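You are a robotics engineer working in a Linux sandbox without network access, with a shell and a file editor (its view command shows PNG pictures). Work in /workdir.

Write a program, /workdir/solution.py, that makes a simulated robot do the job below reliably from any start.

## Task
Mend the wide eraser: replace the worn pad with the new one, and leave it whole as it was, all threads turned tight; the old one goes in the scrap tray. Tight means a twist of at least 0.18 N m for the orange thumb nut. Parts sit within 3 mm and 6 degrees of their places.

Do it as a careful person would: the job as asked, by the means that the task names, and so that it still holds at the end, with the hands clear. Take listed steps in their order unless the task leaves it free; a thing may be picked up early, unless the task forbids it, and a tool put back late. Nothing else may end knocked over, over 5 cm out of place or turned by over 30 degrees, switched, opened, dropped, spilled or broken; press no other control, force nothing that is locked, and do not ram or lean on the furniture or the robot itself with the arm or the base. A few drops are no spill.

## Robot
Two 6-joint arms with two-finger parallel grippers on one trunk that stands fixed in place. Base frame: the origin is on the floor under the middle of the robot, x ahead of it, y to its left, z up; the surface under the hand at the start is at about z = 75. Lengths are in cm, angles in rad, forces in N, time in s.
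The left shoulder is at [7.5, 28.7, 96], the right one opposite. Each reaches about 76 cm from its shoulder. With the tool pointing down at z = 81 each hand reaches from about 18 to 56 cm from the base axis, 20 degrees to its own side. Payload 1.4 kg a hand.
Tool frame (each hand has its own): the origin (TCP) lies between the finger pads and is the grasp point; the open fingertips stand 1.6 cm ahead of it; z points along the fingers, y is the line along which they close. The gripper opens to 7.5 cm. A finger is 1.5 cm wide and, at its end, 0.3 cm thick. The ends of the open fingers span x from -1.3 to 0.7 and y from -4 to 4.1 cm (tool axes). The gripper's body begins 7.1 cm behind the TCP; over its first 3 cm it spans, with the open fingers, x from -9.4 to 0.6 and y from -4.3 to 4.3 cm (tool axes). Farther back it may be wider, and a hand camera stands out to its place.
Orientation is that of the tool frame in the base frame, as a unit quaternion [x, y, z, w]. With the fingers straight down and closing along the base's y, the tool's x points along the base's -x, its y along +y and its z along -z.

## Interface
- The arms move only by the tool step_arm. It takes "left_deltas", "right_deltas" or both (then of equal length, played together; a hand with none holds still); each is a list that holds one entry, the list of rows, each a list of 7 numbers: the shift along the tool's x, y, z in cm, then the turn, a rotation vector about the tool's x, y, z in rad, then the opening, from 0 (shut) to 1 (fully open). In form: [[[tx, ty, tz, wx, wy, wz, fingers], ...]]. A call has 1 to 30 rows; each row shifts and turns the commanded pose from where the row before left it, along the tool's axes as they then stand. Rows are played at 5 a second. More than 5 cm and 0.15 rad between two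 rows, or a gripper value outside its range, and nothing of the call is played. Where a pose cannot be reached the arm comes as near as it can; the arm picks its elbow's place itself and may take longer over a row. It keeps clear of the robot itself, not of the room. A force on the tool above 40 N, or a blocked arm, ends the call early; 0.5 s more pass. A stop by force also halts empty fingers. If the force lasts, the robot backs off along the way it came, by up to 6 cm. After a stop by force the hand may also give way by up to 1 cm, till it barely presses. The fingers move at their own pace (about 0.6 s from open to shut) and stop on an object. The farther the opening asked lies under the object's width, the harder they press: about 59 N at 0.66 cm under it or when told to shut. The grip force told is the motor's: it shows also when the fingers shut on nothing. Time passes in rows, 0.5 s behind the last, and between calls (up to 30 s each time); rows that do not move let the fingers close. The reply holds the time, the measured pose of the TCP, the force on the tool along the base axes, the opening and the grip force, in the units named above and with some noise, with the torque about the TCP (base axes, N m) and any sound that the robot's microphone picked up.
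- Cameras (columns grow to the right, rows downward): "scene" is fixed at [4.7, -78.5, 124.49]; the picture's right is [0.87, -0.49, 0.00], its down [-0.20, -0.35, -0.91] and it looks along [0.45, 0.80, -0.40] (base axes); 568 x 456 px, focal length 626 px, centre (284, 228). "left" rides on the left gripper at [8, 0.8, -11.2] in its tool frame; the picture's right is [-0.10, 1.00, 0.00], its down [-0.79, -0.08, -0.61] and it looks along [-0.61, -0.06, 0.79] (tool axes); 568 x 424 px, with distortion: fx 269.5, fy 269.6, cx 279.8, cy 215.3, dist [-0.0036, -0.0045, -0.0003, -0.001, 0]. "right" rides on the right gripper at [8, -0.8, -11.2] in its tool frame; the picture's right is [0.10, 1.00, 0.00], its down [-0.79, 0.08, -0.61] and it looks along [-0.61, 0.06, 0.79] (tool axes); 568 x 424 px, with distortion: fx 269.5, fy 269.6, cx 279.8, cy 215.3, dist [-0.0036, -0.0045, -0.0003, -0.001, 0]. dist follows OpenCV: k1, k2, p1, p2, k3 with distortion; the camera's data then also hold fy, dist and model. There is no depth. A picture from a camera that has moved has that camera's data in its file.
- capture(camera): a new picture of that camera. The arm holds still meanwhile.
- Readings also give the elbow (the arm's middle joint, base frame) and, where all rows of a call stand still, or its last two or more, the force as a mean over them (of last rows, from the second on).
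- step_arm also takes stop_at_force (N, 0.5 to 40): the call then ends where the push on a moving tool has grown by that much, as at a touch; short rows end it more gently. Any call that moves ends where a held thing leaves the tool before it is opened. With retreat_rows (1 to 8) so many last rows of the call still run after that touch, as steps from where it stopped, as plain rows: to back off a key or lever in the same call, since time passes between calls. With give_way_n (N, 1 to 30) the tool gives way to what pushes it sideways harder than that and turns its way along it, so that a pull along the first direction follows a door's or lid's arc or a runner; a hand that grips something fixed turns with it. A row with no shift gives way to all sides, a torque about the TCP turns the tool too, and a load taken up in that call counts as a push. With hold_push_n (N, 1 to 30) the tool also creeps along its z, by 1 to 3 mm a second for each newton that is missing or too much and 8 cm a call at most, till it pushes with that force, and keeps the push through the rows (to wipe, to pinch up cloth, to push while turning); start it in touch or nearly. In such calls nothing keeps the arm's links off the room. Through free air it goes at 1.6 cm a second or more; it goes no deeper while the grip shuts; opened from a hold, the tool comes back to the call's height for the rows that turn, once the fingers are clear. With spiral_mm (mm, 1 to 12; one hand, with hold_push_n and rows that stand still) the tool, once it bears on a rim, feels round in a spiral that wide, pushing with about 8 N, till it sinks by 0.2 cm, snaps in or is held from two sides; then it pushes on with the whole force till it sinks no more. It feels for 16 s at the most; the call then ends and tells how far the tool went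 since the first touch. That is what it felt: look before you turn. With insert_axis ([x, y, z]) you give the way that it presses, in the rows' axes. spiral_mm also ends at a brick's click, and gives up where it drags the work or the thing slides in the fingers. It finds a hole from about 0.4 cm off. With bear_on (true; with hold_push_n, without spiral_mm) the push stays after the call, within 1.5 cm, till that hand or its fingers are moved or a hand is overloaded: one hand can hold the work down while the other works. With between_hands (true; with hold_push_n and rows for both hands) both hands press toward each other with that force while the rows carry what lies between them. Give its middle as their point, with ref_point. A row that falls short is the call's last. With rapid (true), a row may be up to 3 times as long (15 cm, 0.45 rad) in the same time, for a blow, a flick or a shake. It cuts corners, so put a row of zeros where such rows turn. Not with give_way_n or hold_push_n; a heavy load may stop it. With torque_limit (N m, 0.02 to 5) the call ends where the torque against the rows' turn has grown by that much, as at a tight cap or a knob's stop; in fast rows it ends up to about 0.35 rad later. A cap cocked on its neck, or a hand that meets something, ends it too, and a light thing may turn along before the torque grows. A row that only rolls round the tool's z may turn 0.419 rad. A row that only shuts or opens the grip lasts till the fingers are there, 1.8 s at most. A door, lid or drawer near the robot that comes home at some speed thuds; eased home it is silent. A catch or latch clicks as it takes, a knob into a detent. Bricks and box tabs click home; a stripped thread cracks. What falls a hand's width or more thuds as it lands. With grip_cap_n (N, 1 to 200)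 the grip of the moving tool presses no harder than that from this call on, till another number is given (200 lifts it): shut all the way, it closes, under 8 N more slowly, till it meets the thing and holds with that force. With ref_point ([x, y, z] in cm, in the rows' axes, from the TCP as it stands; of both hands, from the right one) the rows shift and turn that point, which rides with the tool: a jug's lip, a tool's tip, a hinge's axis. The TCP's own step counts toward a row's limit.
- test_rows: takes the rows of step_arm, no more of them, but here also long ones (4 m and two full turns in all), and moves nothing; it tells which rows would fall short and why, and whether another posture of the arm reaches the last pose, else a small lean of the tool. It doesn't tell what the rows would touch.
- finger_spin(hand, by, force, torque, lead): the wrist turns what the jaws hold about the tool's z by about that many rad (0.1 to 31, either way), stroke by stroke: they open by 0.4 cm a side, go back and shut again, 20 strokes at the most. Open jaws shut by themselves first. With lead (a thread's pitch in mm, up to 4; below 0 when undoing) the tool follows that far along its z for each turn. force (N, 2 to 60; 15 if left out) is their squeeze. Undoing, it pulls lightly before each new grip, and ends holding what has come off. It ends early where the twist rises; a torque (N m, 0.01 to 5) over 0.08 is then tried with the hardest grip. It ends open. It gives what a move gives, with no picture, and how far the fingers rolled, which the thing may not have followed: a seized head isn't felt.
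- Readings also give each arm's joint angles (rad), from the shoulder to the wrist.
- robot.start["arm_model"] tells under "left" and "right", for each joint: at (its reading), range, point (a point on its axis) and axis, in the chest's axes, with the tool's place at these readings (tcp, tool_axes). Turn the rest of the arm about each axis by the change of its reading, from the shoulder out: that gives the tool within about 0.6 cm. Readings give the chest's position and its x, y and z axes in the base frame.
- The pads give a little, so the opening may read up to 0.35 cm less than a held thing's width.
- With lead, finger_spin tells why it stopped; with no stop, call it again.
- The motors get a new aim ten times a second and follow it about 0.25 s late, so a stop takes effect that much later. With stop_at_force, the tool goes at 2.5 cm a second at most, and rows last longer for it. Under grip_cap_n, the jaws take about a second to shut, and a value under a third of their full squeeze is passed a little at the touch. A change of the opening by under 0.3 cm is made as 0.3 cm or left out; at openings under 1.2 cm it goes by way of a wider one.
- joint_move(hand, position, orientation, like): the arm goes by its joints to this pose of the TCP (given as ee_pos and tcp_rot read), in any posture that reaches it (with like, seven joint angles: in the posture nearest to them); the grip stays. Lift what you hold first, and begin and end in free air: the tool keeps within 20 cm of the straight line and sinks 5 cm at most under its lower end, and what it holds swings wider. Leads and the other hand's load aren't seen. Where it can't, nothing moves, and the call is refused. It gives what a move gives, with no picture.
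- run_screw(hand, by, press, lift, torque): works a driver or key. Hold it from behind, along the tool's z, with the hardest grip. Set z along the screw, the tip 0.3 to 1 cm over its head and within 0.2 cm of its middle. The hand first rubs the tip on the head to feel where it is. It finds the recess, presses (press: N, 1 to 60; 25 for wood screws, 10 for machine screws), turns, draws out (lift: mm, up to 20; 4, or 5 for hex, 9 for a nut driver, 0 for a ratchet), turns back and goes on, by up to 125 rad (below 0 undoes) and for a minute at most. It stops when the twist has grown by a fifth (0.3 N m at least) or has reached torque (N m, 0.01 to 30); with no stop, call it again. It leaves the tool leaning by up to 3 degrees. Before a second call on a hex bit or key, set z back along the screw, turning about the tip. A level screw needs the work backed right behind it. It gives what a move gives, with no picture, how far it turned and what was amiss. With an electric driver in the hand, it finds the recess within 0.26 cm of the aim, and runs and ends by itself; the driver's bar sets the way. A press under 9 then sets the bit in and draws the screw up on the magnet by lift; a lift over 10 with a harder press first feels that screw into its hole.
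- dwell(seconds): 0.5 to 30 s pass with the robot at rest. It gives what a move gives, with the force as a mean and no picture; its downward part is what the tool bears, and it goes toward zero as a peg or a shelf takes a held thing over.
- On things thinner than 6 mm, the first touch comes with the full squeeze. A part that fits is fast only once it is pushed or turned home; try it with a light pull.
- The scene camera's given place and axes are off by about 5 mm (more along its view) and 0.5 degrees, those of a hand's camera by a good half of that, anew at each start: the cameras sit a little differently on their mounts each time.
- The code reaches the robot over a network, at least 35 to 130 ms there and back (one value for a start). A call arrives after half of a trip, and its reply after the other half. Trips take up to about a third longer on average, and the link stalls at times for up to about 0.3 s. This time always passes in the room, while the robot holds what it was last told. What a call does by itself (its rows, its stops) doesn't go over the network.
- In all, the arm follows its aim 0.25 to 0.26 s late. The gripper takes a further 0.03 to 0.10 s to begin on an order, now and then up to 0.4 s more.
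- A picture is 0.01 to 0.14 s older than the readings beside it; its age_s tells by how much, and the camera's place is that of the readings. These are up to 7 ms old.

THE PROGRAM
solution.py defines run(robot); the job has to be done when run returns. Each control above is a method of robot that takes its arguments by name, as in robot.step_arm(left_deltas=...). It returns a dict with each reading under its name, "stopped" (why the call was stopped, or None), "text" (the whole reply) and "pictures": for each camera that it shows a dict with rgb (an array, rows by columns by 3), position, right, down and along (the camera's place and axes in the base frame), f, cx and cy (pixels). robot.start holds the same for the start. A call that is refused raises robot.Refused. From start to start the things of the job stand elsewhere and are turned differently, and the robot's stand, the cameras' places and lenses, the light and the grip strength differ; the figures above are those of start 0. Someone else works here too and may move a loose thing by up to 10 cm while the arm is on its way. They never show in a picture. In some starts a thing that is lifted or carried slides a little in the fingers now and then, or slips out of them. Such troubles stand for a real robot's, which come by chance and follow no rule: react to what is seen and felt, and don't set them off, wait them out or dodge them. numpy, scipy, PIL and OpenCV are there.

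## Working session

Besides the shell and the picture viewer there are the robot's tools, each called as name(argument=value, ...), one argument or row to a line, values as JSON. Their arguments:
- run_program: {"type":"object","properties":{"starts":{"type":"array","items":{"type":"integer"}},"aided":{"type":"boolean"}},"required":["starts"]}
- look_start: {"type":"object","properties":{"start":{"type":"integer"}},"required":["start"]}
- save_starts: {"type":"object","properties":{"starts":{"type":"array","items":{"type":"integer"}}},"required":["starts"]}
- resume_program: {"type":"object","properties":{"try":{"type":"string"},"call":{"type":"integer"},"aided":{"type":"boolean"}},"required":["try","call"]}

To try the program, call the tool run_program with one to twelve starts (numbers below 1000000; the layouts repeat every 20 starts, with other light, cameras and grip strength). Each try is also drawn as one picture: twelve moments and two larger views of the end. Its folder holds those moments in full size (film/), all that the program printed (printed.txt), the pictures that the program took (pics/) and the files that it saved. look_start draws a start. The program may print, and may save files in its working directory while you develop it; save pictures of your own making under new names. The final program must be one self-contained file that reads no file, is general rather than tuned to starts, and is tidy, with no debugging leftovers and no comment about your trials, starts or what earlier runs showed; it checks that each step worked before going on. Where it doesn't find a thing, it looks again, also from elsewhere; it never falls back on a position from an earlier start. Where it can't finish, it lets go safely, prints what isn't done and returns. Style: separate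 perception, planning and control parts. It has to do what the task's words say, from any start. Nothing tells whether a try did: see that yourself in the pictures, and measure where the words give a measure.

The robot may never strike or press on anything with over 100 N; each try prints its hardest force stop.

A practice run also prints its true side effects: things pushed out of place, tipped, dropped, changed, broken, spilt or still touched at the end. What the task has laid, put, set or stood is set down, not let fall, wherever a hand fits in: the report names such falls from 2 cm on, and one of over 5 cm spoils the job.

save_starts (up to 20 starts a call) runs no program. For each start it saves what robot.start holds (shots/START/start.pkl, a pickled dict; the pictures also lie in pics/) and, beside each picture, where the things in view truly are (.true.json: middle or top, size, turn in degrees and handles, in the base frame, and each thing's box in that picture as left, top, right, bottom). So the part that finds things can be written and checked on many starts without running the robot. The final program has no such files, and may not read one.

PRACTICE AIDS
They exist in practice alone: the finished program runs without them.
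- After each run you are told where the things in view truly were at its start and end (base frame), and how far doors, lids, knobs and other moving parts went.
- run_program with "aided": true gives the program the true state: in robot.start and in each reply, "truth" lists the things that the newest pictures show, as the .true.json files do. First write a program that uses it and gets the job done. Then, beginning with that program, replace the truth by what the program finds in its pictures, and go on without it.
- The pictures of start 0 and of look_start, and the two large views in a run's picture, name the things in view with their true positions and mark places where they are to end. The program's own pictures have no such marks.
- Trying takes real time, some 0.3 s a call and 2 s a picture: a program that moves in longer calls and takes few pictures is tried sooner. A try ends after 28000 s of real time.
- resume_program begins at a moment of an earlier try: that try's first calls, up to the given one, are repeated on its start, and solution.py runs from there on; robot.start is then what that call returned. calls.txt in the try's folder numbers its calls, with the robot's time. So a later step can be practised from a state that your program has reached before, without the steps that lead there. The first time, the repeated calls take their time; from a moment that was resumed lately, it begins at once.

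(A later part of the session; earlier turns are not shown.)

```bash
cd /workdir; wc -l src/*.py; cat src/j_nuts.py src/k_job.py
```

```text
   107 src/a_geometry.py
   158 src/b_solids.py
   108 src/b_tparts.py
   243 src/c_fit.py
   162 src/d_search.py
   137 src/e_kinematics.py
   353 src/f_world.py
   294 src/g_plan.py
   139 src/h_control.py
   214 src/i_skills.py
   158 src/j_nuts.py
   154 src/k_job.py
  2227 total


# ======================================================================================
# Control: turning the nuts
# ======================================================================================

TURNS_TO_FREE = (NUT_FREE - NUT_SEAT) / THREAD_PITCH
TWIST_SEATED, TWIST_ENOUGH, TWIST_AIM, TWIST_MOST = 0.09, 0.21, 0.27, 0.36
NUT_JAWS, NUT_PINCH = 4.4, 2.2


class Spanner:
    """Turns one nut with one hand, stroke by stroke.

    Wherever the nut resists, the hand bears down on it so that the eraser does not turn along."""

    def __init__(self, handler, nut):
        self.handler, self.world, self.nut = handler, handler.world, nut
        self.sweep = self.arm = None
        self.choose_sweep(SIDES)
        for share in (0.85, 0.5, 0.15):
            heading = self.sweep.low + share * (self.sweep.high - self.sweep.low)
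            handler.hover(self.arm, nut, lambda: self.tool(heading, HOVER), NUT_JAWS)
        self.choose_sweep([self.arm.side])
        self.home = place_of(self.world.eraser @ nut.seat)

    def choose_sweep(self, sides):
        for self.sweep in self.handler.planner.sweeps(self.nut):
            if self.sweep.side in sides:
                self.arm = self.handler.use(self.sweep.side)
                headings = np.linspace(self.sweep.low - 0.1, self.sweep.high + 0.1, 24)
                clear = [self.arm.reaches([self.joints(heading, press) for heading in headings]) for press in (0, 1.15 * PRESS)]
                run = headings[longest_run(clear[0] & clear[1])]
                if len(run) and run[-1] - run[0] > 0.8:
                    self.sweep.low, self.sweep.high = run[0] + 0.1, run[-1] - 0.1
                    return
        raise Setback("no hand can turn the nut")

    def tool(self, heading, height=0.0):
        return pose(place_of(self.world.pose_of(self.nut)) + Z * height) @ grip_on(NUT, heading, self.sweep.tilt)

    def joints(self, heading, press=0.0, aside=(0, 0, 0)):
        return pressing(self.arm.side, self.arm.joints(pose(aside) @ self.tool(heading)), press)

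    def arc(self, start, end, step):
        return np.linspace(start, end, int(np.ceil(abs(end - start) / step)) + 1)[1:]

    def come_down(self, heading):
        self.handler.hover(self.arm, self.nut, lambda: self.tool(heading, 2.5), NUT_JAWS)
        self.handler.align(self.arm, self.nut, lambda: self.tool(heading), (0.14, 0.12), 3)

    def note_turn(self, by):
        height = np.clip(self.nut.placed[2, 3] + THREAD_PITCH * by / (2 * np.pi), NUT_SEAT, NUT_FREE)
        self.nut.placed = shift(self.nut.seat[0, 3], 0, height)

    def swing_back(self, start, end):
        """Open, roll the hand from one heading to another, and see where the eraser is now."""
        back = [self.joints(heading) for heading in self.arc(start, end, 0.38)] or [self.joints(end)]
        back += [back[-1] + shake * Arm.SHAKE for shake in Arm.SETTLING]
        self.arm.play([(None, NUT_JAWS), *((joints, NUT_JAWS) for joints in back)], rapid=True)
        self.arm.recentre()
        self.world.estimate.loosen_eraser(0.2, 0.02)
        self.handler.sight(self.arm, self.nut)
        self.handler.align(self.arm, self.nut, lambda: self.tool(end), (0.25, 0.2), 2)

    def spin(self, by):
        """Turn the loose nut in quick strokes, which also draw the eraser back if it has wandered.

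        The hand begins at the sweep's near end. A stroke that goes amiss counts only if it tightens."""
        start, far = (self.sweep.low, self.sweep.high) if by > 0 else (self.sweep.high, self.sweep.low)
        count = int(np.ceil(by / (far - start)))
        for _ in range(count):
            end, press = start + by / count, 0.0 if by > 0 else 3.0
            back = 0.6 * (self.home - place_of(self.world.eraser @ self.nut.seat))
            back *= min(1.0, 0.5 / max(norm(back), 1e-6))
            stroke = [self.joints(heading, press, back * (heading - start) / (end - start)) for heading in self.arc(start, end, 0.38)]
            self.note_turn(min(end - start, 0))
            self.arm.play([(joints, NUT_PINCH) for joints in [None, *stroke, stroke[-1]]], rapid=True)
            if self.arm.fell_short or abs(self.arm.opening - NUT.across) > 0.45:
                self.arm.set_jaws(NUT_JAWS)
                raise Setback("a stroke at the nut went amiss")
            self.note_turn(max(end - start, 0))
            self.swing_back(end, start)

    def bear_down(self, heading, press):
        self.arm.set_jaws(0.0)
        if abs(self.arm.opening - NUT.across) > 0.45:
            self.arm.set_jaws(NUT_JAWS)
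            raise Setback("the fingers did not get the nut")
        self.arm.play([(self.joints(heading, share * press), 0.0) for share in (0.3, 0.6, 0.85, 1.0)])

    def turn_pressed(self, start, end, press):
        """Returns the torque that is then read about the nut's axis."""
        self.arm.play([(self.joints(heading, press), 0.0) for heading in self.arc(start, end, 0.11)])
        side, link = self.arm.side, self.world.link
        if self.arm.fell_short:
            self.arm.aim = tool_at(side, pressing(side, joints_for(side, link.reading(side))[0], press))
            self.ease(press)
            self.arm.set_jaws(NUT_JAWS)
            raise Setback("a stroke at the nut went amiss")
        self.note_turn(end - start)
        lever = place_of(grip_on(NUT, end, self.sweep.tilt)) / 100
        return (link.read(side, "torque") + np.cross(lever, link.read(side, "wrist_force")))[2]

    def ease(self, press):
        """Take twist and weight off the nut; returns the heading at which the hand then stands."""
        joints = joints_for(self.arm.side, self.world.link.reading(self.arm.side))[0]
        self.arm.play([(pressing(self.arm.side, joints, share * press), 0.0) for share in (1.0, 0.6, 0.3, 0.0, -0.1)])
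        middle = (self.sweep.low + self.sweep.high) / 2
        return middle + wrap(heading_of(self.arm.tool) - middle)

    def undo(self):
        low, high = self.sweep.low, self.sweep.high
        self.come_down(low)
        turns_left = (NUT_FREE - self.nut.placed[2, 3]) / THREAD_PITCH
        for _ in range(int(np.ceil(0.8 / (high - low))) if turns_left > TURNS_TO_FREE - 0.2 else 0):
            self.bear_down(low, 0.8 * PRESS)
            self.turn_pressed(low, min(low + 1.0, high), 0.8 * PRESS)
            self.swing_back(self.ease(0.8 * PRESS), low)
        self.spin(2 * np.pi * (turns_left + 0.6))
        self.arm.rise(2.5)

    def do_up(self):
        """Run the nut down and tighten it; returns the twist that it has taken."""
        self.come_down(self.sweep.high)
        turns_left = (self.nut.placed[2, 3] - NUT_SEAT) / THREAD_PITCH
        if turns_left > 1.2:
            self.spin(-2 * np.pi * (turns_left - 1.0))
        drag = None
        for _ in range(int(6 * np.pi / (self.sweep.high - self.sweep.low)) + 1):
            self.bear_down(self.sweep.high, PRESS)
            twist, felt = self.tighten(drag)
            heading = self.ease(PRESS)
            if twist:
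                break
            drag = drag or felt
            self.swing_back(heading, self.sweep.high)
        self.arm.set_jaws(NUT_JAWS)
        self.arm.rise(HOVER)
        self.world.estimate.loosen_eraser(0.5, 0.05)
        return twist

    def tighten(self, drag):
        """One stroke in short steps, till the twist has risen enough or the eraser turns along.

        The joints' friction shows in the torque; drag gives it for each heading, as an earlier
        stroke felt it. Returns the twist, 0 if the nut is not tight yet, and what this stroke felt."""
        headings, torques, twists, twist, yaws = [self.sweep.high], [], [0.0], 0.0, []
        while headings[-1] > self.sweep.low + 0.02:
            headings.append(max(headings[-1] - (0.07 if twists[-1] > TWIST_SEATED else 0.2), self.sweep.low))
            torques.append(self.turn_pressed(*headings[-2:], PRESS))
            twists.append(torques[-1] - (drag(headings[-1]) if drag else np.clip(np.median(torques), 0, 0.1)))
            twist = np.mean(twists[-2:])
            yaws = yaws + [self.world.glimpse_yaw(self.arm.side)] if twist > TWIST_SEATED else []
            if twist > (TWIST_AIM if drag else TWIST_MOST) or yaws and yaws[0] - yaws[-1] > 0.09:
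                return max(np.convolve(twists[-len(yaws) - 1:], [0.5, 0.5])), None
        evened = [max(np.median(torques[max(k - 2, 0):k + 3]), 0.0) for k in range(len(torques))]
        return 0.0, lambda heading: np.interp(heading, headings[:0:-1], evened[::-1])


# ======================================================================================
# The job
# ======================================================================================

ATTEMPTS = 7


class Job:
    """Takes the eraser apart, changes the pad and builds it up again."""

    def __init__(self, robot):
        self.world = World(Link(robot))
        self.handler = Handler(self.world)
        self.planner = self.handler.planner

    def steps(self):
        world = self.world
        nuts, washers = (list(zip(("first", "second"), things)) for things in (world.nuts, world.washers))
        steps = [("find the eraser, the new pad and the tray", self.survey)]
        steps += [(f"take off the {end} nut", self.unscrew, nut) for end, nut in nuts]
        steps += [(f"take off the {end} washer", self.park, washer) for end, washer in washers[::-1]]
        steps += [("take off the frame", self.park, world.frame), ("put the worn pad in the scrap tray", self.scrap),
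                  ("seat the new pad", self.seat, world.new_pad), ("check the outer pads", self.check_outer_pads),
                  ("put on the frame", self.seat, world.frame)]
        steps += [(f"put on the {end} washer", self.seat, washer) for end, washer in washers]
        for end, nut in nuts[::-1]:
            steps += [(f"put on the {end} nut", self.seat, nut), (f"tighten the {end} nut", self.tighten, nut)]
        return steps + [("check the mended eraser", self.inspect)]

    def run(self):
        steps = self.steps()
        while steps and self.persist(*steps[0]):
            steps.pop(0)
        self.leave()
        print("Not done: " + "; ".join(step[0] for step in steps) if steps else "The eraser is mended.")

    def persist(self, name, step, *arguments):
        for _ in range(ATTEMPTS):
            try:
                step(*arguments)
                return True
            except (Setback, self.world.link.robot.Refused) as setback:
                print(f"While trying to {name}: {setback}.")
                self.planner.mishaps += [(side, self.world.tool(side)) for side in SIDES]
        return False

    def find_lost(self):
        """Look for what is not where it was; with a full hand, only for what cannot wait."""
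        world = self.world
        if world.missed_by:
            self.handler.find(BODY)
        for thing in world.things:
            if thing.holder is None and (thing is world.tray or not any(map(world.held_by, SIDES))):
                self.handler.find(thing)

    def survey(self):
        world = self.world
        for camera in (*SIDES, "scene"):
            world.look(camera)
            world.map_board()
            for thing in (world.tray, world.new_pad):
                if world.eraser_known and thing.holder is None:
                    world.follow(thing)
        if not world.eraser_known:
            self.handler.find(BODY)
        for thing in (world.new_pad, world.tray):
            thing.doubt = JUST_FOUND
            self.handler.find(thing)
            world.map_board()
        self.planner.reserve_for(world.frame)

    def unscrew(self, nut):
        self.find_lost()
        if nut.holder == "eraser" and nut.placed[2, 3] < NUT_FREE:
            Spanner(self.handler, nut).undo()
        try:
            self.park(nut)
        except Stuck:
            nut.placed = shift(nut.seat[0, 3], 0, NUT_FREE - 2 * THREAD_PITCH)
            raise

    def take_up(self, thing, goals_for):
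        """Get a thing into a hand that can bring it to one of its goals, by way of the board if need be."""
        for _ in range(4):
            self.find_lost()
            goals = goals_for(thing)
            move = self.handler.choose(thing, goals)
            stopover = None if move else self.handler.choose(thing, self.planner.relay_goals(thing, goals))
            if not move and not stopover:
                break
            if thing.holder not in SIDES:
                self.handler.pick(thing, move or stopover)
            if move:
                return move
            self.handler.put(thing, stopover)
        raise Setback(f"no hand can bring the {thing.kind.name} to its place")

    def park(self, thing):
        self.find_lost()
        if not self.world.lies_flat(thing):
            self.handler.put(thing, self.take_up(thing, self.planner.parking_goals))

    def scrap(self):
        world, pad = self.world, self.world.worn_pad
        self.find_lost()
        if not world.in_tray(pad):
            self.handler.put(pad, self.take_up(pad, lambda _: self.planner.tray_goals()), world.tray)
        if not world.in_tray(pad):
            raise Setback("the worn pad is not seen in the tray")

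    def seat(self, thing):
        self.handler.insert(thing, self.take_up(thing, self.planner.seat_goals))
        self.world.look(self.world.eye)
        if not self.handler.sits(thing):
            raise Setback(f"the {thing.kind.name} does not sit right")

    def check_outer_pads(self):
        for pad in self.world.outer_pads:
            if pad.holder != "eraser" or not self.handler.sits(pad):
                self.seat(pad)

    def tighten(self, nut):
        self.find_lost()
        twist = Spanner(self.handler, nut).do_up()
        if twist < TWIST_ENOUGH:
            raise Setback(f"the nut has taken only {twist:.2f} N m")
        nut.seated()
        self.world.look(self.world.eye)
        if not any(is_slight(off, 0.3) for off in self.handler.offsets(nut)):
            raise Setback("the nut is not seen to have gone down")

    def inspect(self):
        world = self.world
        unseen = [*world.nuts, world.frame, world.new_pad, *world.outer_pads]
        for part in (world.new_pad, *world.nuts):
            for _ in self.handler.viewings(place_of(world.pose_of(part)), 19.0, 2):
                unseen = [thing for thing in unseen if not is_slight(world.offset_from_seat(thing), 0.3)]
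                if not unseen:
                    return
        raise Setback(f"the {unseen[0].kind.name} is not seen in its place")

    def leave(self):
        """Set down what a hand still holds, and take both hands away."""
        for side, arm in self.handler.arms.items():
            thing = self.world.held_by(side)
            if thing:
                self.persist(f"set down the {thing.kind.name}", self.handler.set_down, thing)
            self.persist(f"take the {side} hand away", arm.rest)


def run(robot):
    Job(robot).run()
```

```bash
cd /workdir; cat dev/full.py dev/tail.py dev/sub.py; grep -n "glimpse" -r src dev/*.py
```

```text
NAMES = {'nut': 'orange thumb nut', 'washer': 'thick brass washer', 'frame': 'pad frame', 'new pad': 'new pad', 'worn pad': 'worn pad', 'scrap tray': 'scrap tray'}
def truth_of(w, thing):
    r = w.link.robot; T = r.things(NAMES[thing.kind.name]) + (r.things('outer felt pad') if thing.kind is NEW_PAD else [])
    if not T or thing.placed is None: return None
    p = place_of(w.pose_of(thing)); t = min(T, key=lambda t: norm(np.array(t['centre'][:2]) - p[:2])); b = r.things('wide eraser body')
    s = 'true %s yaw %s tilt %s z %.1f' % (t['centre'][:2], t['yaw'], t['tilt'], t['foot_top_z'][0] - BOARD_Z)
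    if b:
        y = np.radians(b[0]['yaw']); y = yaw_of(w.eraser) + wrap(y - yaw_of(w.eraser), np.pi)
        s += ' rel %s' % apply(inv(flat(*b[0]['centre'][:2], 0, y)), t['centre'])[0, :2]
    return s
def where(w, thing):
    if thing.placed is None: return 'nowhere'
    P = w.pose_of(thing); rel = inv(w.eraser) @ P
    return '%s est %s rel %s yaw %.1f tilt %.1f %s' % (thing.holder, place_of(P)[:2], place_of(rel), np.degrees(yaw_of(rel)), np.degrees(tilt_of(rel)), truth_of(w, thing))
def traced(cls, name, before=None, after=None):
    f = getattr(cls, name)
    def g(s, *a, **k):
        if before: say(before(s, *a, **k))
        r = f(s, *a, **k)
        if after:
            m = after(s, r, *a, **k)
            if m: say(m)
        return r
    setattr(cls, name, g)
def mv(m): return '%s tilt %.2f hd %.2f goal %s' % (m.side, np.arccos(-m.grip[2, 2]), heading_of(m.goal @ m.grip), place_of(m.goal))
traced(Job, 'persist', lambda s, name, *a: '== #%d t%.0f %s' % (s.world.link.robot.n, s.world.link.robot.t, name))
traced(Handler, 'pick', lambda s, t, m: ' pick %s %s' % (t.kind.name, mv(m)), lambda s, r, t, m: ' picked o %.2f %s' % (s.arms[m.side].opening, where(s.world, t)))
traced(Handler, 'put', None, lambda s, r, t, *a: ' put %s' % where(s.world, t))
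traced(Handler, 'insert', None, lambda s, r, t, *a: ' inserted')
traced(Handler, 'find', lambda s, t: ' find %s' % (t if t is BODY else t.kind).name)
traced(World, 'follow', None, lambda s, r, t: '   follow %s %s %s | %s' % (t.kind.name, r, ' '.join(s._fits[-3:]), where(s, t)))
traced(World, 'offset_from_seat', None, lambda s, r, t: '   offset %s %s %s %s' % (t.kind.name, s._fits[-1], None if r is None else to_twist(r), truth_of(s, t)))
traced(World, 'study', None, lambda s, r, c, p: s.held_by(c) and '     held %s' % where(s, s.held_by(c)))
traced(Spanner, 'choose_sweep', None, lambda s, r, *a: ' %s %.2f %.2f..%.2f' % (s.sweep.side, s.sweep.tilt, s.sweep.low, s.sweep.high))
traced(Spanner, 'turn_pressed', None, lambda s, r, a, b, p: '   pressed %.2f->%.2f twist %.3f T %.2f F %s' % (a, b, r, s.world.link.read(s.arm.side, 'torque')[2], s.world.link.read(s.arm.side, 'wrist_force')))
traced(Spanner, 'tighten', None, lambda s, r, p: ' TWIST %.3f' % r[0])
traced(World, 'glimpse_yaw', None, lambda s, r, h: '   #%d glimpse %.1f %s true %s nuts %s' % (s.link.robot.n, np.degrees(r), s._fits[-1], [t['yaw'] for t in s.link.robot.things('wide eraser body')], [(t['yaw'], t['foot_top_z'][0]) for t in s.link.robot.things('orange thumb nut')]))
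traced(World, 'lose', lambda s, t: '   LOSE %s %s' % (t.kind.name, where(s, t)))
traced(Arm, 'creep', None, lambda s, r, e, *a: '   #%d crept miss %s F %s' % (s.link.robot.n, place_of(s.tool) - place_of(e), s.link.read(s.side, 'wrist_force')))
traced(World, 'look_after_lift', None, lambda s, r, *a: r and '   CAME ALONG')
_best_fit = best_fit
def best_fit(view, solids, guess, doubt, others, *a, **k):
    f = _best_fit(view, solids, guess, doubt, others, *a, **k)
    if sys._getframe(1).f_code.co_name == 'look_after_lift': say('   hanging %.2f/%d' % (f.score, f.support))
    return f
_print = print
def print(*a, **k):
    _print(*a, **k)
    if 'file' not in k: say('!!', *a)
def run(robot):
    robot = Proxy(robot)
    try: Job(robot).run()
    except Exception: say(traceback.format_exc()); _print(traceback.format_exc()[-400:])


# ---------------------------------------------------------------- development tail
import os, pickle, sys, time, traceback
np.set_printoptions(precision=2, suppress=True, linewidth=200)
START = int(os.getcwd().split('start')[-1].split('_')[0]) if 'start' in os.getcwd() else -1
_LOG = None
def say(*a):
    print(*a, file=_LOG, flush=True)
class Proxy:
    def __init__(s, robot):
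        global _LOG
        _LOG = open('log.txt', 'w')
        s._r = robot; s.start = robot.start; s.Refused = robot.Refused; s.f = open('log0.pkl', 'wb'); s.part = 0; s.n = -1; s.truth = robot.start.get('truth'); s.t = 0
        s.keep('start', {}, robot.start)
    def keep(s, name, k, r):
        s.n += 1
        if s.f.tell() > 30e6: s.part += 1; s.f = open('log%d.pkl' % s.part, 'wb')
        q = dict(r)
        if 'pictures' in q:
            q['pictures'] = {c: {**P, 'rgb': cv2.imencode('.png', P['rgb'], [cv2.IMWRITE_PNG_COMPRESSION, 1])[1]} for c, P in r['pictures'].items()}
        pickle.dump((name, k, q), s.f); s.f.flush()
    def note(s, name, data):
        pickle.dump((name, s.n, data), s.f); s.f.flush()
    def __getattr__(s, name):
        def f(**k):
            r = getattr(s._r, name)(**k)
            if r.get('truth'): s.truth = r['truth']
            s.t = r.get('t', s.t)
            s.keep(name, k, r)
            if name != 'capture':
                notes = [l for l in r['text'].split('\n') if not l.startswith(('t:', 'stops so', 'chest', 'left_', 'right_', 'left joints', 'right joints'))]
                if notes and (name != 'test_rows' or 'short' in r['text']): say('  #%d %s:' % (s.n, name), ' | '.join(notes)[:400])
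            return r
        return f
    def things(s, name): return [t for t in s.truth or () if t['name'] == name and 'centre' in t]
def snapshot(w):
    return dict(x=w.estimate.state.copy(), P=w.estimate.doubt.copy(), last=dict(w.estimate.last_seen), things=[(t.holder, t.placed, t.doubt) for t in w.things],
                board=w.board, known=w.eraser_known, tints=dict(w.tints), mounts=dict(w.mounts),
                reply={k: v for k, v in w.link.reply.items() if k not in ('pictures', 'truth', 'arm_model')})
_study = World.study
def study(w, camera, picture):
    r = w.link.robot
    r.note('before', snapshot(w)); t0 = time.process_time(); w._fits = []
    _study(w, camera, picture)
    r.note('after', snapshot(w))
    b = r.things('wide eraser body'); E = w.eraser
    say('  #%d t%.0f look %s %s E %.2f %.2f %.1f' % (r.n, r.t, camera, w.eraser_in_view, E[0, 3], E[1, 3], np.degrees(yaw_of(E))),
        'true', b and (b[0]['centre'][:2], b[0]['yaw']), ' '.join(w._fits[:5]), 'cpu %.1f' % (time.process_time() - t0))
World.study = study
_match = World.match
def match(w, *a, **k):
    m = _match(w, *a, **k)
    getattr(w, '_fits', []).append('%.2f/%d' % (m.fit.score, m.fit.support))
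    return m
World.match = match
def sub(p,a,b):
    p='/workdir/src/'+p;s=open(p).read();assert s.count(a)==1,(p,a,s.count(a));open(p,'w').write(s.replace(a,b))
def between_(p,a,b,new):
    p='/workdir/src/'+p;s=open(p).read();i=s.index(a);j=s.index(b,i) if b else len(s);open(p,'w').write(s[:i]+new+s[j:])
src/f_world.py:234:    def glimpse_turn(self, side, tool):
src/j_nuts.py:154:            yaws = yaws + [self.world.glimpse_yaw(self.arm.side)] if twist > TWIST_SEATED else []
dev/dry.py:25:World.glimpse_yaw=lambda w,h:0.;World.look_after_lift=lambda w,h,e:False
dev/e1.py:92:    def glimpse_yaw(self, side):
dev/e4.py:3:between_(W,'    def glimpse_yaw(','    def look_after_lift(','''    def glimpse_turn(self, side, tool):
dev/ed1.py:54:            yaws = yaws + [self.world.glimpse_yaw(self.arm.side)] if twist > TWIST_SEATED else []
dev/ed1.py:62:sub('f_world.py','''    def find_eraser(self):''','''    def glimpse_yaw(self, side):
dev/full.py:37:traced(World, 'glimpse_yaw', None, lambda s, r, h: '   #%d glimpse %.1f %s true %s nuts %s' % (s.link.robot.n, np.degrees(r), s._fits[-1], [t['yaw'] for t in s.link.robot.things('wide eraser body')], [(t['yaw'], t['foot_top_z'][0]) for t in s.link.robot.things('orange thumb nut')]))
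dev/u8.py:8:        m=re.search(r'#(\d+) glimpse',l)
dev/u8.py:12:        y=w.glimpse_turn(h,pose(place_of(w.pose_of(nut)))@grip_on(NUT,heading_of(T),tilt))
```

```bash
cd /workdir; cat src/f_world.py
```

```text
# ======================================================================================
# Perception: what is known of the room
# ======================================================================================


class Link:
    """The way to the robot; it keeps the newest readings."""

    def __init__(self, robot):
        self.robot, self.reply = robot, robot.start

    def call(self, control, **arguments):
        self.reply = getattr(self.robot, control)(**arguments)
        return self.reply

    def ask(self, control, **arguments):
        return getattr(self.robot, control)(**arguments)["text"]

    def picture(self, camera):
        return self.robot.capture(camera=camera)["pictures"][camera]

    def read(self, side, name):
        return self.reply[f"{side}_{name}"]

    def reading(self, side):
        return pose(self.read(side, "ee_pos"), Rotation.from_quat(self.read(side, "tcp_rot")).as_matrix())


@dataclass(eq=False)
class Thing:
    """A thing with its pose on what holds it: the eraser, the board, a hand, or None if unknown."""
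    kind: Kind
    seat: np.ndarray = None
    holder: str = None
    placed: np.ndarray = None
    doubt: np.ndarray = None

    def put(self, holder, placed, doubt=None):
        self.holder, self.placed, self.doubt = holder, placed, doubt

    def seated(self):
        self.put("eraser", self.seat)
        return self


@dataclass
class Match:
    """A fit together with what the estimate had expected of it."""
    fit: Fit
    guess: np.ndarray
    slopes: np.ndarray
    doubt: np.ndarray

    @property
    def change(self):
        return to_twist(inv(self.guess) @ self.fit.placed)

    @property
    def surprise(self):
        return np.sqrt(self.change @ np.linalg.solve(self.doubt, self.change))


ON_BOARD = doubt_of(0.5, 0.03, 0.004, 0.06)
JUST_FOUND = doubt_of(1.0, 0.03, 0.004, 0.25)
PERCHED = doubt_of(0.4, 0.25, 0.07, 0.08)
IN_JAWS = np.diag(np.square([0.15, 0.03, 0.13, 0.005, 0.015, 0.005]))
SLID_IN_JAWS = np.diag(np.square([0.15, 0.03, 0.1, 0.005, 0.08, 0.005]))
PINCH = shift(z=1.1)


class World:
    """Follows the hands, the eraser and its parts through the pictures."""

    def __init__(self, link):
        self.link, self.estimate = link, Estimate()
        self.nuts = [Thing(NUT, shift(x, 0, NUT_SEAT)).seated() for x in STUDS]
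        self.washers = [Thing(WASHER, shift(x, 0, WASHER_SEAT)).seated() for x in STUDS]
        self.outer_pads = [Thing(NEW_PAD, shift(x, 0, PAD_SEAT)).seated() for x in POCKETS[::2]]
        self.frame = Thing(FRAME, shift(z=FRAME_SEAT)).seated()
        self.worn_pad, self.new_pad = Thing(WORN_PAD, shift(z=PAD_SEAT)).seated(), Thing(NEW_PAD, shift(z=PAD_SEAT))
        self.tray = Thing(TRAY)
        self.things = [*self.nuts, *self.washers, *self.outer_pads, self.frame, self.worn_pad, self.new_pad, self.tray]
        self.board, self.ground = None, np.zeros(GRID.shape[:2])
        self.eraser_known = self.eraser_in_view = False
        self.missed_by = None
        self.tints, self.mounts = {}, {}
        self.view = self.eye = None
        for side in SIDES:
            self.estimate.tie_to_reading(side, link.reading(side))
            self.mounts[side] = self.find_mount(side)

    def find_mount(self, side):
        """Where a camera truly sits on its hand, from how it sees the fingers."""
        view = self.develop(side, self.link.reply["pictures"][side])
        told = inv(self.link.reading(side)) @ view.camera
        outline = finger_outline(self.link.read(side, "opening"))
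        fit = fit_outline(view, lambda _: outline, inv(told), carried(doubt_of(0.3, 0.3, 0.004, 0.004), inv(told)), 20)
        return inv(fit.placed) if fit.score > 0.5 else told

    def develop(self, camera, picture):
        self.view, self.eye = View(picture, self.tints.get(camera)), camera
        self.tints.setdefault(camera, self.view.board_tint)
        return self.view

    def tool(self, side, state=None):
        return self.estimate.true_tool(side, self.link.reading(side), state)

    def camera(self, state=None):
        """The true pose of the camera that took the newest picture."""
        return self.tool(self.eye, state) @ self.mounts[self.eye] if self.eye in SIDES else self.view.camera

    @property
    def eraser(self):
        return self.estimate.eraser()

    def held_by(self, side):
        return next((thing for thing in self.things if thing.holder == side), None)

    def pose_of(self, thing):
        if thing.holder in SIDES:
            return self.tool(thing.holder) @ thing.placed
        return self.eraser @ thing.placed if thing.holder == "eraser" else thing.placed

    def lose(self, thing):
        """It is no longer known where a thing is, only where it last was."""
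        thing.put(None, self.pose_of(thing))

    def eraser_solids(self, without=()):
        parts = [thing for thing in self.things if thing.holder == "eraser" and thing not in without]
        return BODY.solids() + [solid for part in parts for solid in part.kind.solids(*part.placed[[0, 2], 3].round(1))]

    def bodies(self, without=(), hands=True):
        """All that is known to be there, as (solids, pose) pairs."""
        bodies = [(thing.kind.solids(), self.pose_of(thing)) for thing in self.things
                  if thing not in without and (thing.holder == "board" or hands and thing.holder in SIDES)]
        if self.eraser_known and BODY not in without:
            bodies.append((self.eraser_solids(without), self.eraser))
        if hands:
            bodies += [(gripper_solids(round(self.link.read(side, "opening"), 1)), self.tool(side)) for side in SIDES]
            bodies.append((PLINTH, np.eye(4)))
        return bodies

    def hiding(self, *without):
        """What may hide a thing in the newest picture, in its camera's frame."""
        back = inv(self.camera())
        return [(solids, back @ placed) for solids, placed in self.bodies(without)]

    def match(self, solids, place, doubt, others, **options):
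        """Fit solids that should lie at place(state), give or take doubt."""
        guess, slopes = self.estimate.linearise(lambda state: inv(self.camera(state)) @ place(state))
        doubt = doubt + slopes @ self.estimate.doubt @ slopes.T
        if self.eye not in SIDES:
            doubt = doubt + doubt_of(0.8, 0.6, 0.01, 0.01)
        return Match(best_fit(self.view, solids, guess, doubt, others, **options), guess, slopes, doubt)

    def take_in(self, match):
        self.estimate.absorb(match.slopes, match.doubt, match.change, match.fit.doubt)

    def look(self, camera):
        """Take a picture and learn from it where the hand, what it holds and the eraser are."""
        self.study(camera, self.link.picture(camera))

    def study(self, camera, picture):
        self.develop(camera, picture)
        if camera in SIDES:
            self.estimate.age(camera, self.link.reading(camera))
            self.follow_held()
        self.eraser_in_view = self.follow_eraser() if self.eraser_known else self.find_eraser(0.58)
        if self.eraser_in_view:
            self.eraser_known, self.missed_by = True, None
        for thing in self.things:
            if camera in SIDES and thing.holder == "board" and self.shows_bare_board_for(thing) and self.follow(thing) is False:
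                self.lose(thing)

    def shows_bare_board_for(self, thing):
        spots = np.mgrid[-1:1:9j, -1:1:9j, 0:1].reshape(3, -1).T * (np.array(thing.kind.size) / 2 + 0.6)
        seen = apply(inv(self.camera()) @ thing.placed, spots)
        pixels, distances = self.view.project(seen), norm(seen, axis=1)
        if seen[:, 2].min() < 5 or distances.max() > 35 or not self.view.holds(pixels).all():
            return False
        bare = is_shade(self.view.shades[tuple(pixels.astype(int).T[::-1])], "board")
        return (bare & (cast(self.hiding(thing), unit(seen)).min(axis=0) > distances)).mean() > 0.96

    def match_eraser(self, **options):
        return self.match(self.eraser_solids(), self.estimate.eraser, 1e-8 * np.eye(6), self.hiding(BODY), **options)

    def follow_eraser(self):
        """Tells whether the eraser shows clearly; if it is not quite where it was, it is sought more widely."""
        self.estimate.loosen_eraser(0.02, 0.001)
        match, before = self.match_eraser(tries=4), copy.deepcopy(self.estimate)
        score, support, spread = match.fit.score, match.fit.support, np.sqrt(np.trace(match.doubt[:2, :2]))
        if score < 0.56 and support > 90:
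            self.estimate.loosen_eraser(0.7, 0.06)
            wider = self.match_eraser(tries=12)
            if wider.fit.score > max(score + 0.08, 0.52) and wider.fit.support > 70:
                self.take_in(wider)
                return True
            self.estimate.restore(before)
        if score < 0.52 and support > 30 and self.find_eraser(max(score + 0.12, 0.52)):
            return True
        if score > np.interp(spread, (0.3, 0.7, 1.5), (0.36, 0.44, 0.55)) and support > 30:
            self.take_in(match)
            return True
        if self.eye in SIDES and support > 100 and (score < 0.3 or spread > 0.8):
            self.missed_by = self.eye
        return False

    def find_eraser(self, least):
        """Search the whole picture for a fit of the eraser that scores at least so much."""
        before, found = copy.deepcopy(self.estimate), []
        for place in likely_places(self.view, self.camera(), BODY, self.hiding(BODY), 2):
            for along in (0.0, -2.0, 2.0):
                half_turns = np.round((yaw_of(before.eraser()) - yaw_of(place)) / np.pi)
                self.estimate.set_eraser(place @ flat(along, 0, 0, np.pi * half_turns), 1.5, 0.1)
                match = self.match_eraser(tries=4)
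                if match.fit.score > least and match.fit.support > 120:
                    self.take_in(match)
                    found.append((match.fit, copy.deepcopy(self.estimate)))
                self.estimate.restore(before)
        if not found:
            return False
        fit, afresh = max(found, key=lambda entry: entry[0].merit)
        match = self.match_eraser(tries=0, start=fit.placed) if self.eraser_known else None
        if match and match.fit.score > fit.score - 0.04 and match.surprise < 4.5:
            self.take_in(match)
        else:
            self.estimate.restore(afresh)
            self.estimate.loosen_eraser(0.3, 0.01)
            self.estimate.loosen_feet(0.5 * self.eraser_known)
        return True

    def glimpse_turn(self, side, tool):
        """How far the eraser has turned under a hand that is bent by a load and held near tool; None if unclear."""
        self.develop(side, self.link.picture(side))
        guess = inv(tool @ self.mounts[side]) @ self.eraser
        doubt = carried(doubt_of(0.15, 0.15, 0.03, 0.06), inv(tool @ PINCH) @ self.eraser)
        fit = best_fit(self.view, self.eraser_solids(), guess, doubt, self.hiding(BODY), 0.55, 12)
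        return yaw_of(inv(guess) @ fit.placed) if fit.score > 0.42 else None

    def look_after_lift(self, side, earlier):
        """Like look; but it tells if the eraser has come up too, that is, still shows as it did earlier."""
        picture, held = self.link.picture(side), self.held_by(side)
        self.develop(side, picture)
        doubt = carried(doubt_of(0.15, 0.15, 0.07, 0.03), inv(held.placed) @ self.mounts[side] @ earlier)
        hanging = best_fit(self.view, self.eraser_solids(), earlier, doubt, self.hiding(BODY), tries=4)
        risen = (self.camera() @ hanging.placed @ held.seat)[2, 3] - (self.eraser @ held.seat)[2, 3]
        if risen > 0.6 and hanging.support > 60 and hanging.score > max(self.match_eraser(tries=4).fit.score + 0.1, 0.4):
            return True
        self.study(side, picture)
        return False

    def grasped(self, thing, side, grip):
        """The jaws have centred and squared a thing, which was to be gripped with the tool at grip."""
        off = to_twist(inv(self.tool(side) @ PINCH) @ self.pose_of(thing) @ grip @ PINCH) * [1, 0, 1, 0, 1, 0]
        grasp = PINCH @ from_twist(off) @ inv(grip @ PINCH)
        thing.put(side, grasp, carried(IN_JAWS, inv(PINCH) @ grasp))

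    def follow_held(self):
        """Refine how a thing lies in the fingers; only a clearly better fit tells that it has slid."""
        thing, mount = self.held_by(self.eye), self.mounts[self.eye]
        if thing is None:
            return
        down = np.append(self.tool(self.eye)[2, :3] * [1, 0, 1], np.zeros(3))
        firm, slid = (thing.doubt + carried(doubt, inv(PINCH) @ thing.placed)
                      for doubt in (IN_JAWS / 50, SLID_IN_JAWS + 0.5 ** 2 * np.outer(down, down)))
        guess, others = inv(mount) @ thing.placed, self.hiding(thing)
        fit = best_fit(self.view, thing.kind.solids(), guess, firm, others, tries=0)
        wider = best_fit(self.view, thing.kind.solids(), guess, slid, others, 0.7, 12) if fit.score < 0.7 else fit
        if wider.score > max(fit.score + 0.13, 0.55) and wider.merit > fit.merit:
            fit = wider
        if fit.score > 0.42:
            thing.placed, thing.doubt = mount @ fit.placed, fit.doubt

    def follow(self, thing):
        """Find a loose thing in the newest picture: where it was, or else anywhere.

        Tells whether it shows; None means that its place is hidden."""
        kind, others = thing.kind, self.hiding(thing)

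        def best(places, doubt, least, tries=4):
            matches = [self.match(kind.solids(), lambda _, place=place: place, doubt, others, tries=tries) for place in places]
            matches = [match for match in matches if match.fit.score >= least and match.fit.support > 14 + 4 * kind.size[0]]
            return max(matches, key=lambda match: match.fit.merit, default=None)

        def better(least):
            return max(least, match.fit.score + 0.1 if match else 0)

        match = best([thing.placed], thing.doubt, 0.0) if thing.holder == "board" else None
        if thing.holder == "board" and not match:
            return None
        if not match or match.fit.score < 0.55:
            match = best(self.places_for(thing, others), JUST_FOUND, better(0.56)) or match
        if thing.holder is None and thing.placed is not None and thing is not self.tray and (not match or match.fit.score < 0.7):
            perch = best(self.perches_for(thing), PERCHED, 0.3, 0)
            match = perch and best([self.camera() @ perch.fit.placed], PERCHED, better(0.52), 8) or match
        if not match or match.fit.score < 0.42:
            return False
        self.note_place(thing, match)
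        return True

    def places_for(self, thing, others):
        places = likely_places(self.view, self.camera(), thing.kind, others)
        turns = (0.0,) if thing.kind.round or thing.kind is FRAME else (0.0, np.pi / 2)
        return [place @ turn(Z * by) for place in places for by in turns if self.over_edge(place_of(place)) < 1]

    def perches_for(self, thing):
        terrain = Terrain(self.bodies([thing], hands=False), None, 0.0)
        height = NUT_FREE if thing.kind is NUT else thing.seat[2, 3]
        seats = [self.eraser @ shift(x, 0, height) for x in (STUDS if thing.kind.round else [thing.seat[0, 3]])]
        return seats + likely_perches(self.view, self.camera(), thing.kind, terrain, thing.placed)

    def note_place(self, thing, match):
        if thing is not self.tray and match.fit.score > 0.55:
            self.take_in(match)
        seen = self.camera() @ match.fit.placed
        if thing.placed is not None:
            change = yaw_of(seen) - yaw_of(thing.placed)
            seen = seen @ turn(Z * ((0 if thing.kind.round else wrap(change, np.pi)) - change))
        floor = self.floor_under(thing, seen)
        if thing is self.tray or self.eye not in SIDES or seen[2, 3] < floor + 0.6 and tilt_of(seen) < 0.12:
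            thing.put("board", flat(*seen[:2, 3], floor, yaw_of(seen)), ON_BOARD)
        else:
            thing.put("board", seen, PERCHED)

    def floor_under(self, thing, placed):
        inside = thing is not self.tray and self.tray.holder and (np.abs((inv(self.tray.placed) @ placed)[:2, 3]) < (7, 6)).all()
        return BOARD_Z + TRAY_FLOOR if inside else BOARD_Z

    def lies_flat(self, thing):
        return thing.holder == "board" and thing.doubt is not PERCHED

    def in_tray(self, thing):
        return self.lies_flat(thing) and self.floor_under(thing, thing.placed) > BOARD_Z

    def offset_from_seat(self, thing):
        """How a part that should be on the eraser lies against its place, or None if it does not show there."""
        doubt = doubt_of(0.03, 0.25, 0.01, 0.04) if thing.kind.round else doubt_of(0.1, 0.2, 0.05, 0.04)
        fit = self.match(thing.kind.solids(), lambda state: self.estimate.eraser(state) @ thing.placed, doubt,
                         self.hiding(thing), enough=0.75).fit
        if fit.score < 0.5 or fit.support < 12:
            return None
        return inv(self.eraser @ thing.placed) @ self.camera() @ fit.placed

    def map_board(self):
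        shades = seen_from_above(self.view, self.camera(), 0.0, self.hiding())
        self.ground += 1.0 * is_shade(shades, "board") - is_shade(shades, "wood") - 0.3 * is_shade(shades, "grey")
        self.board = board_place(np.clip(self.ground, -1, 1))

    def over_edge(self, points):
        """How far points lie outside the board."""
        return (np.abs(apply(inv(self.board), points)[..., :2]) - np.array(BOARD_SIZE) / 2).max(axis=-1)
```

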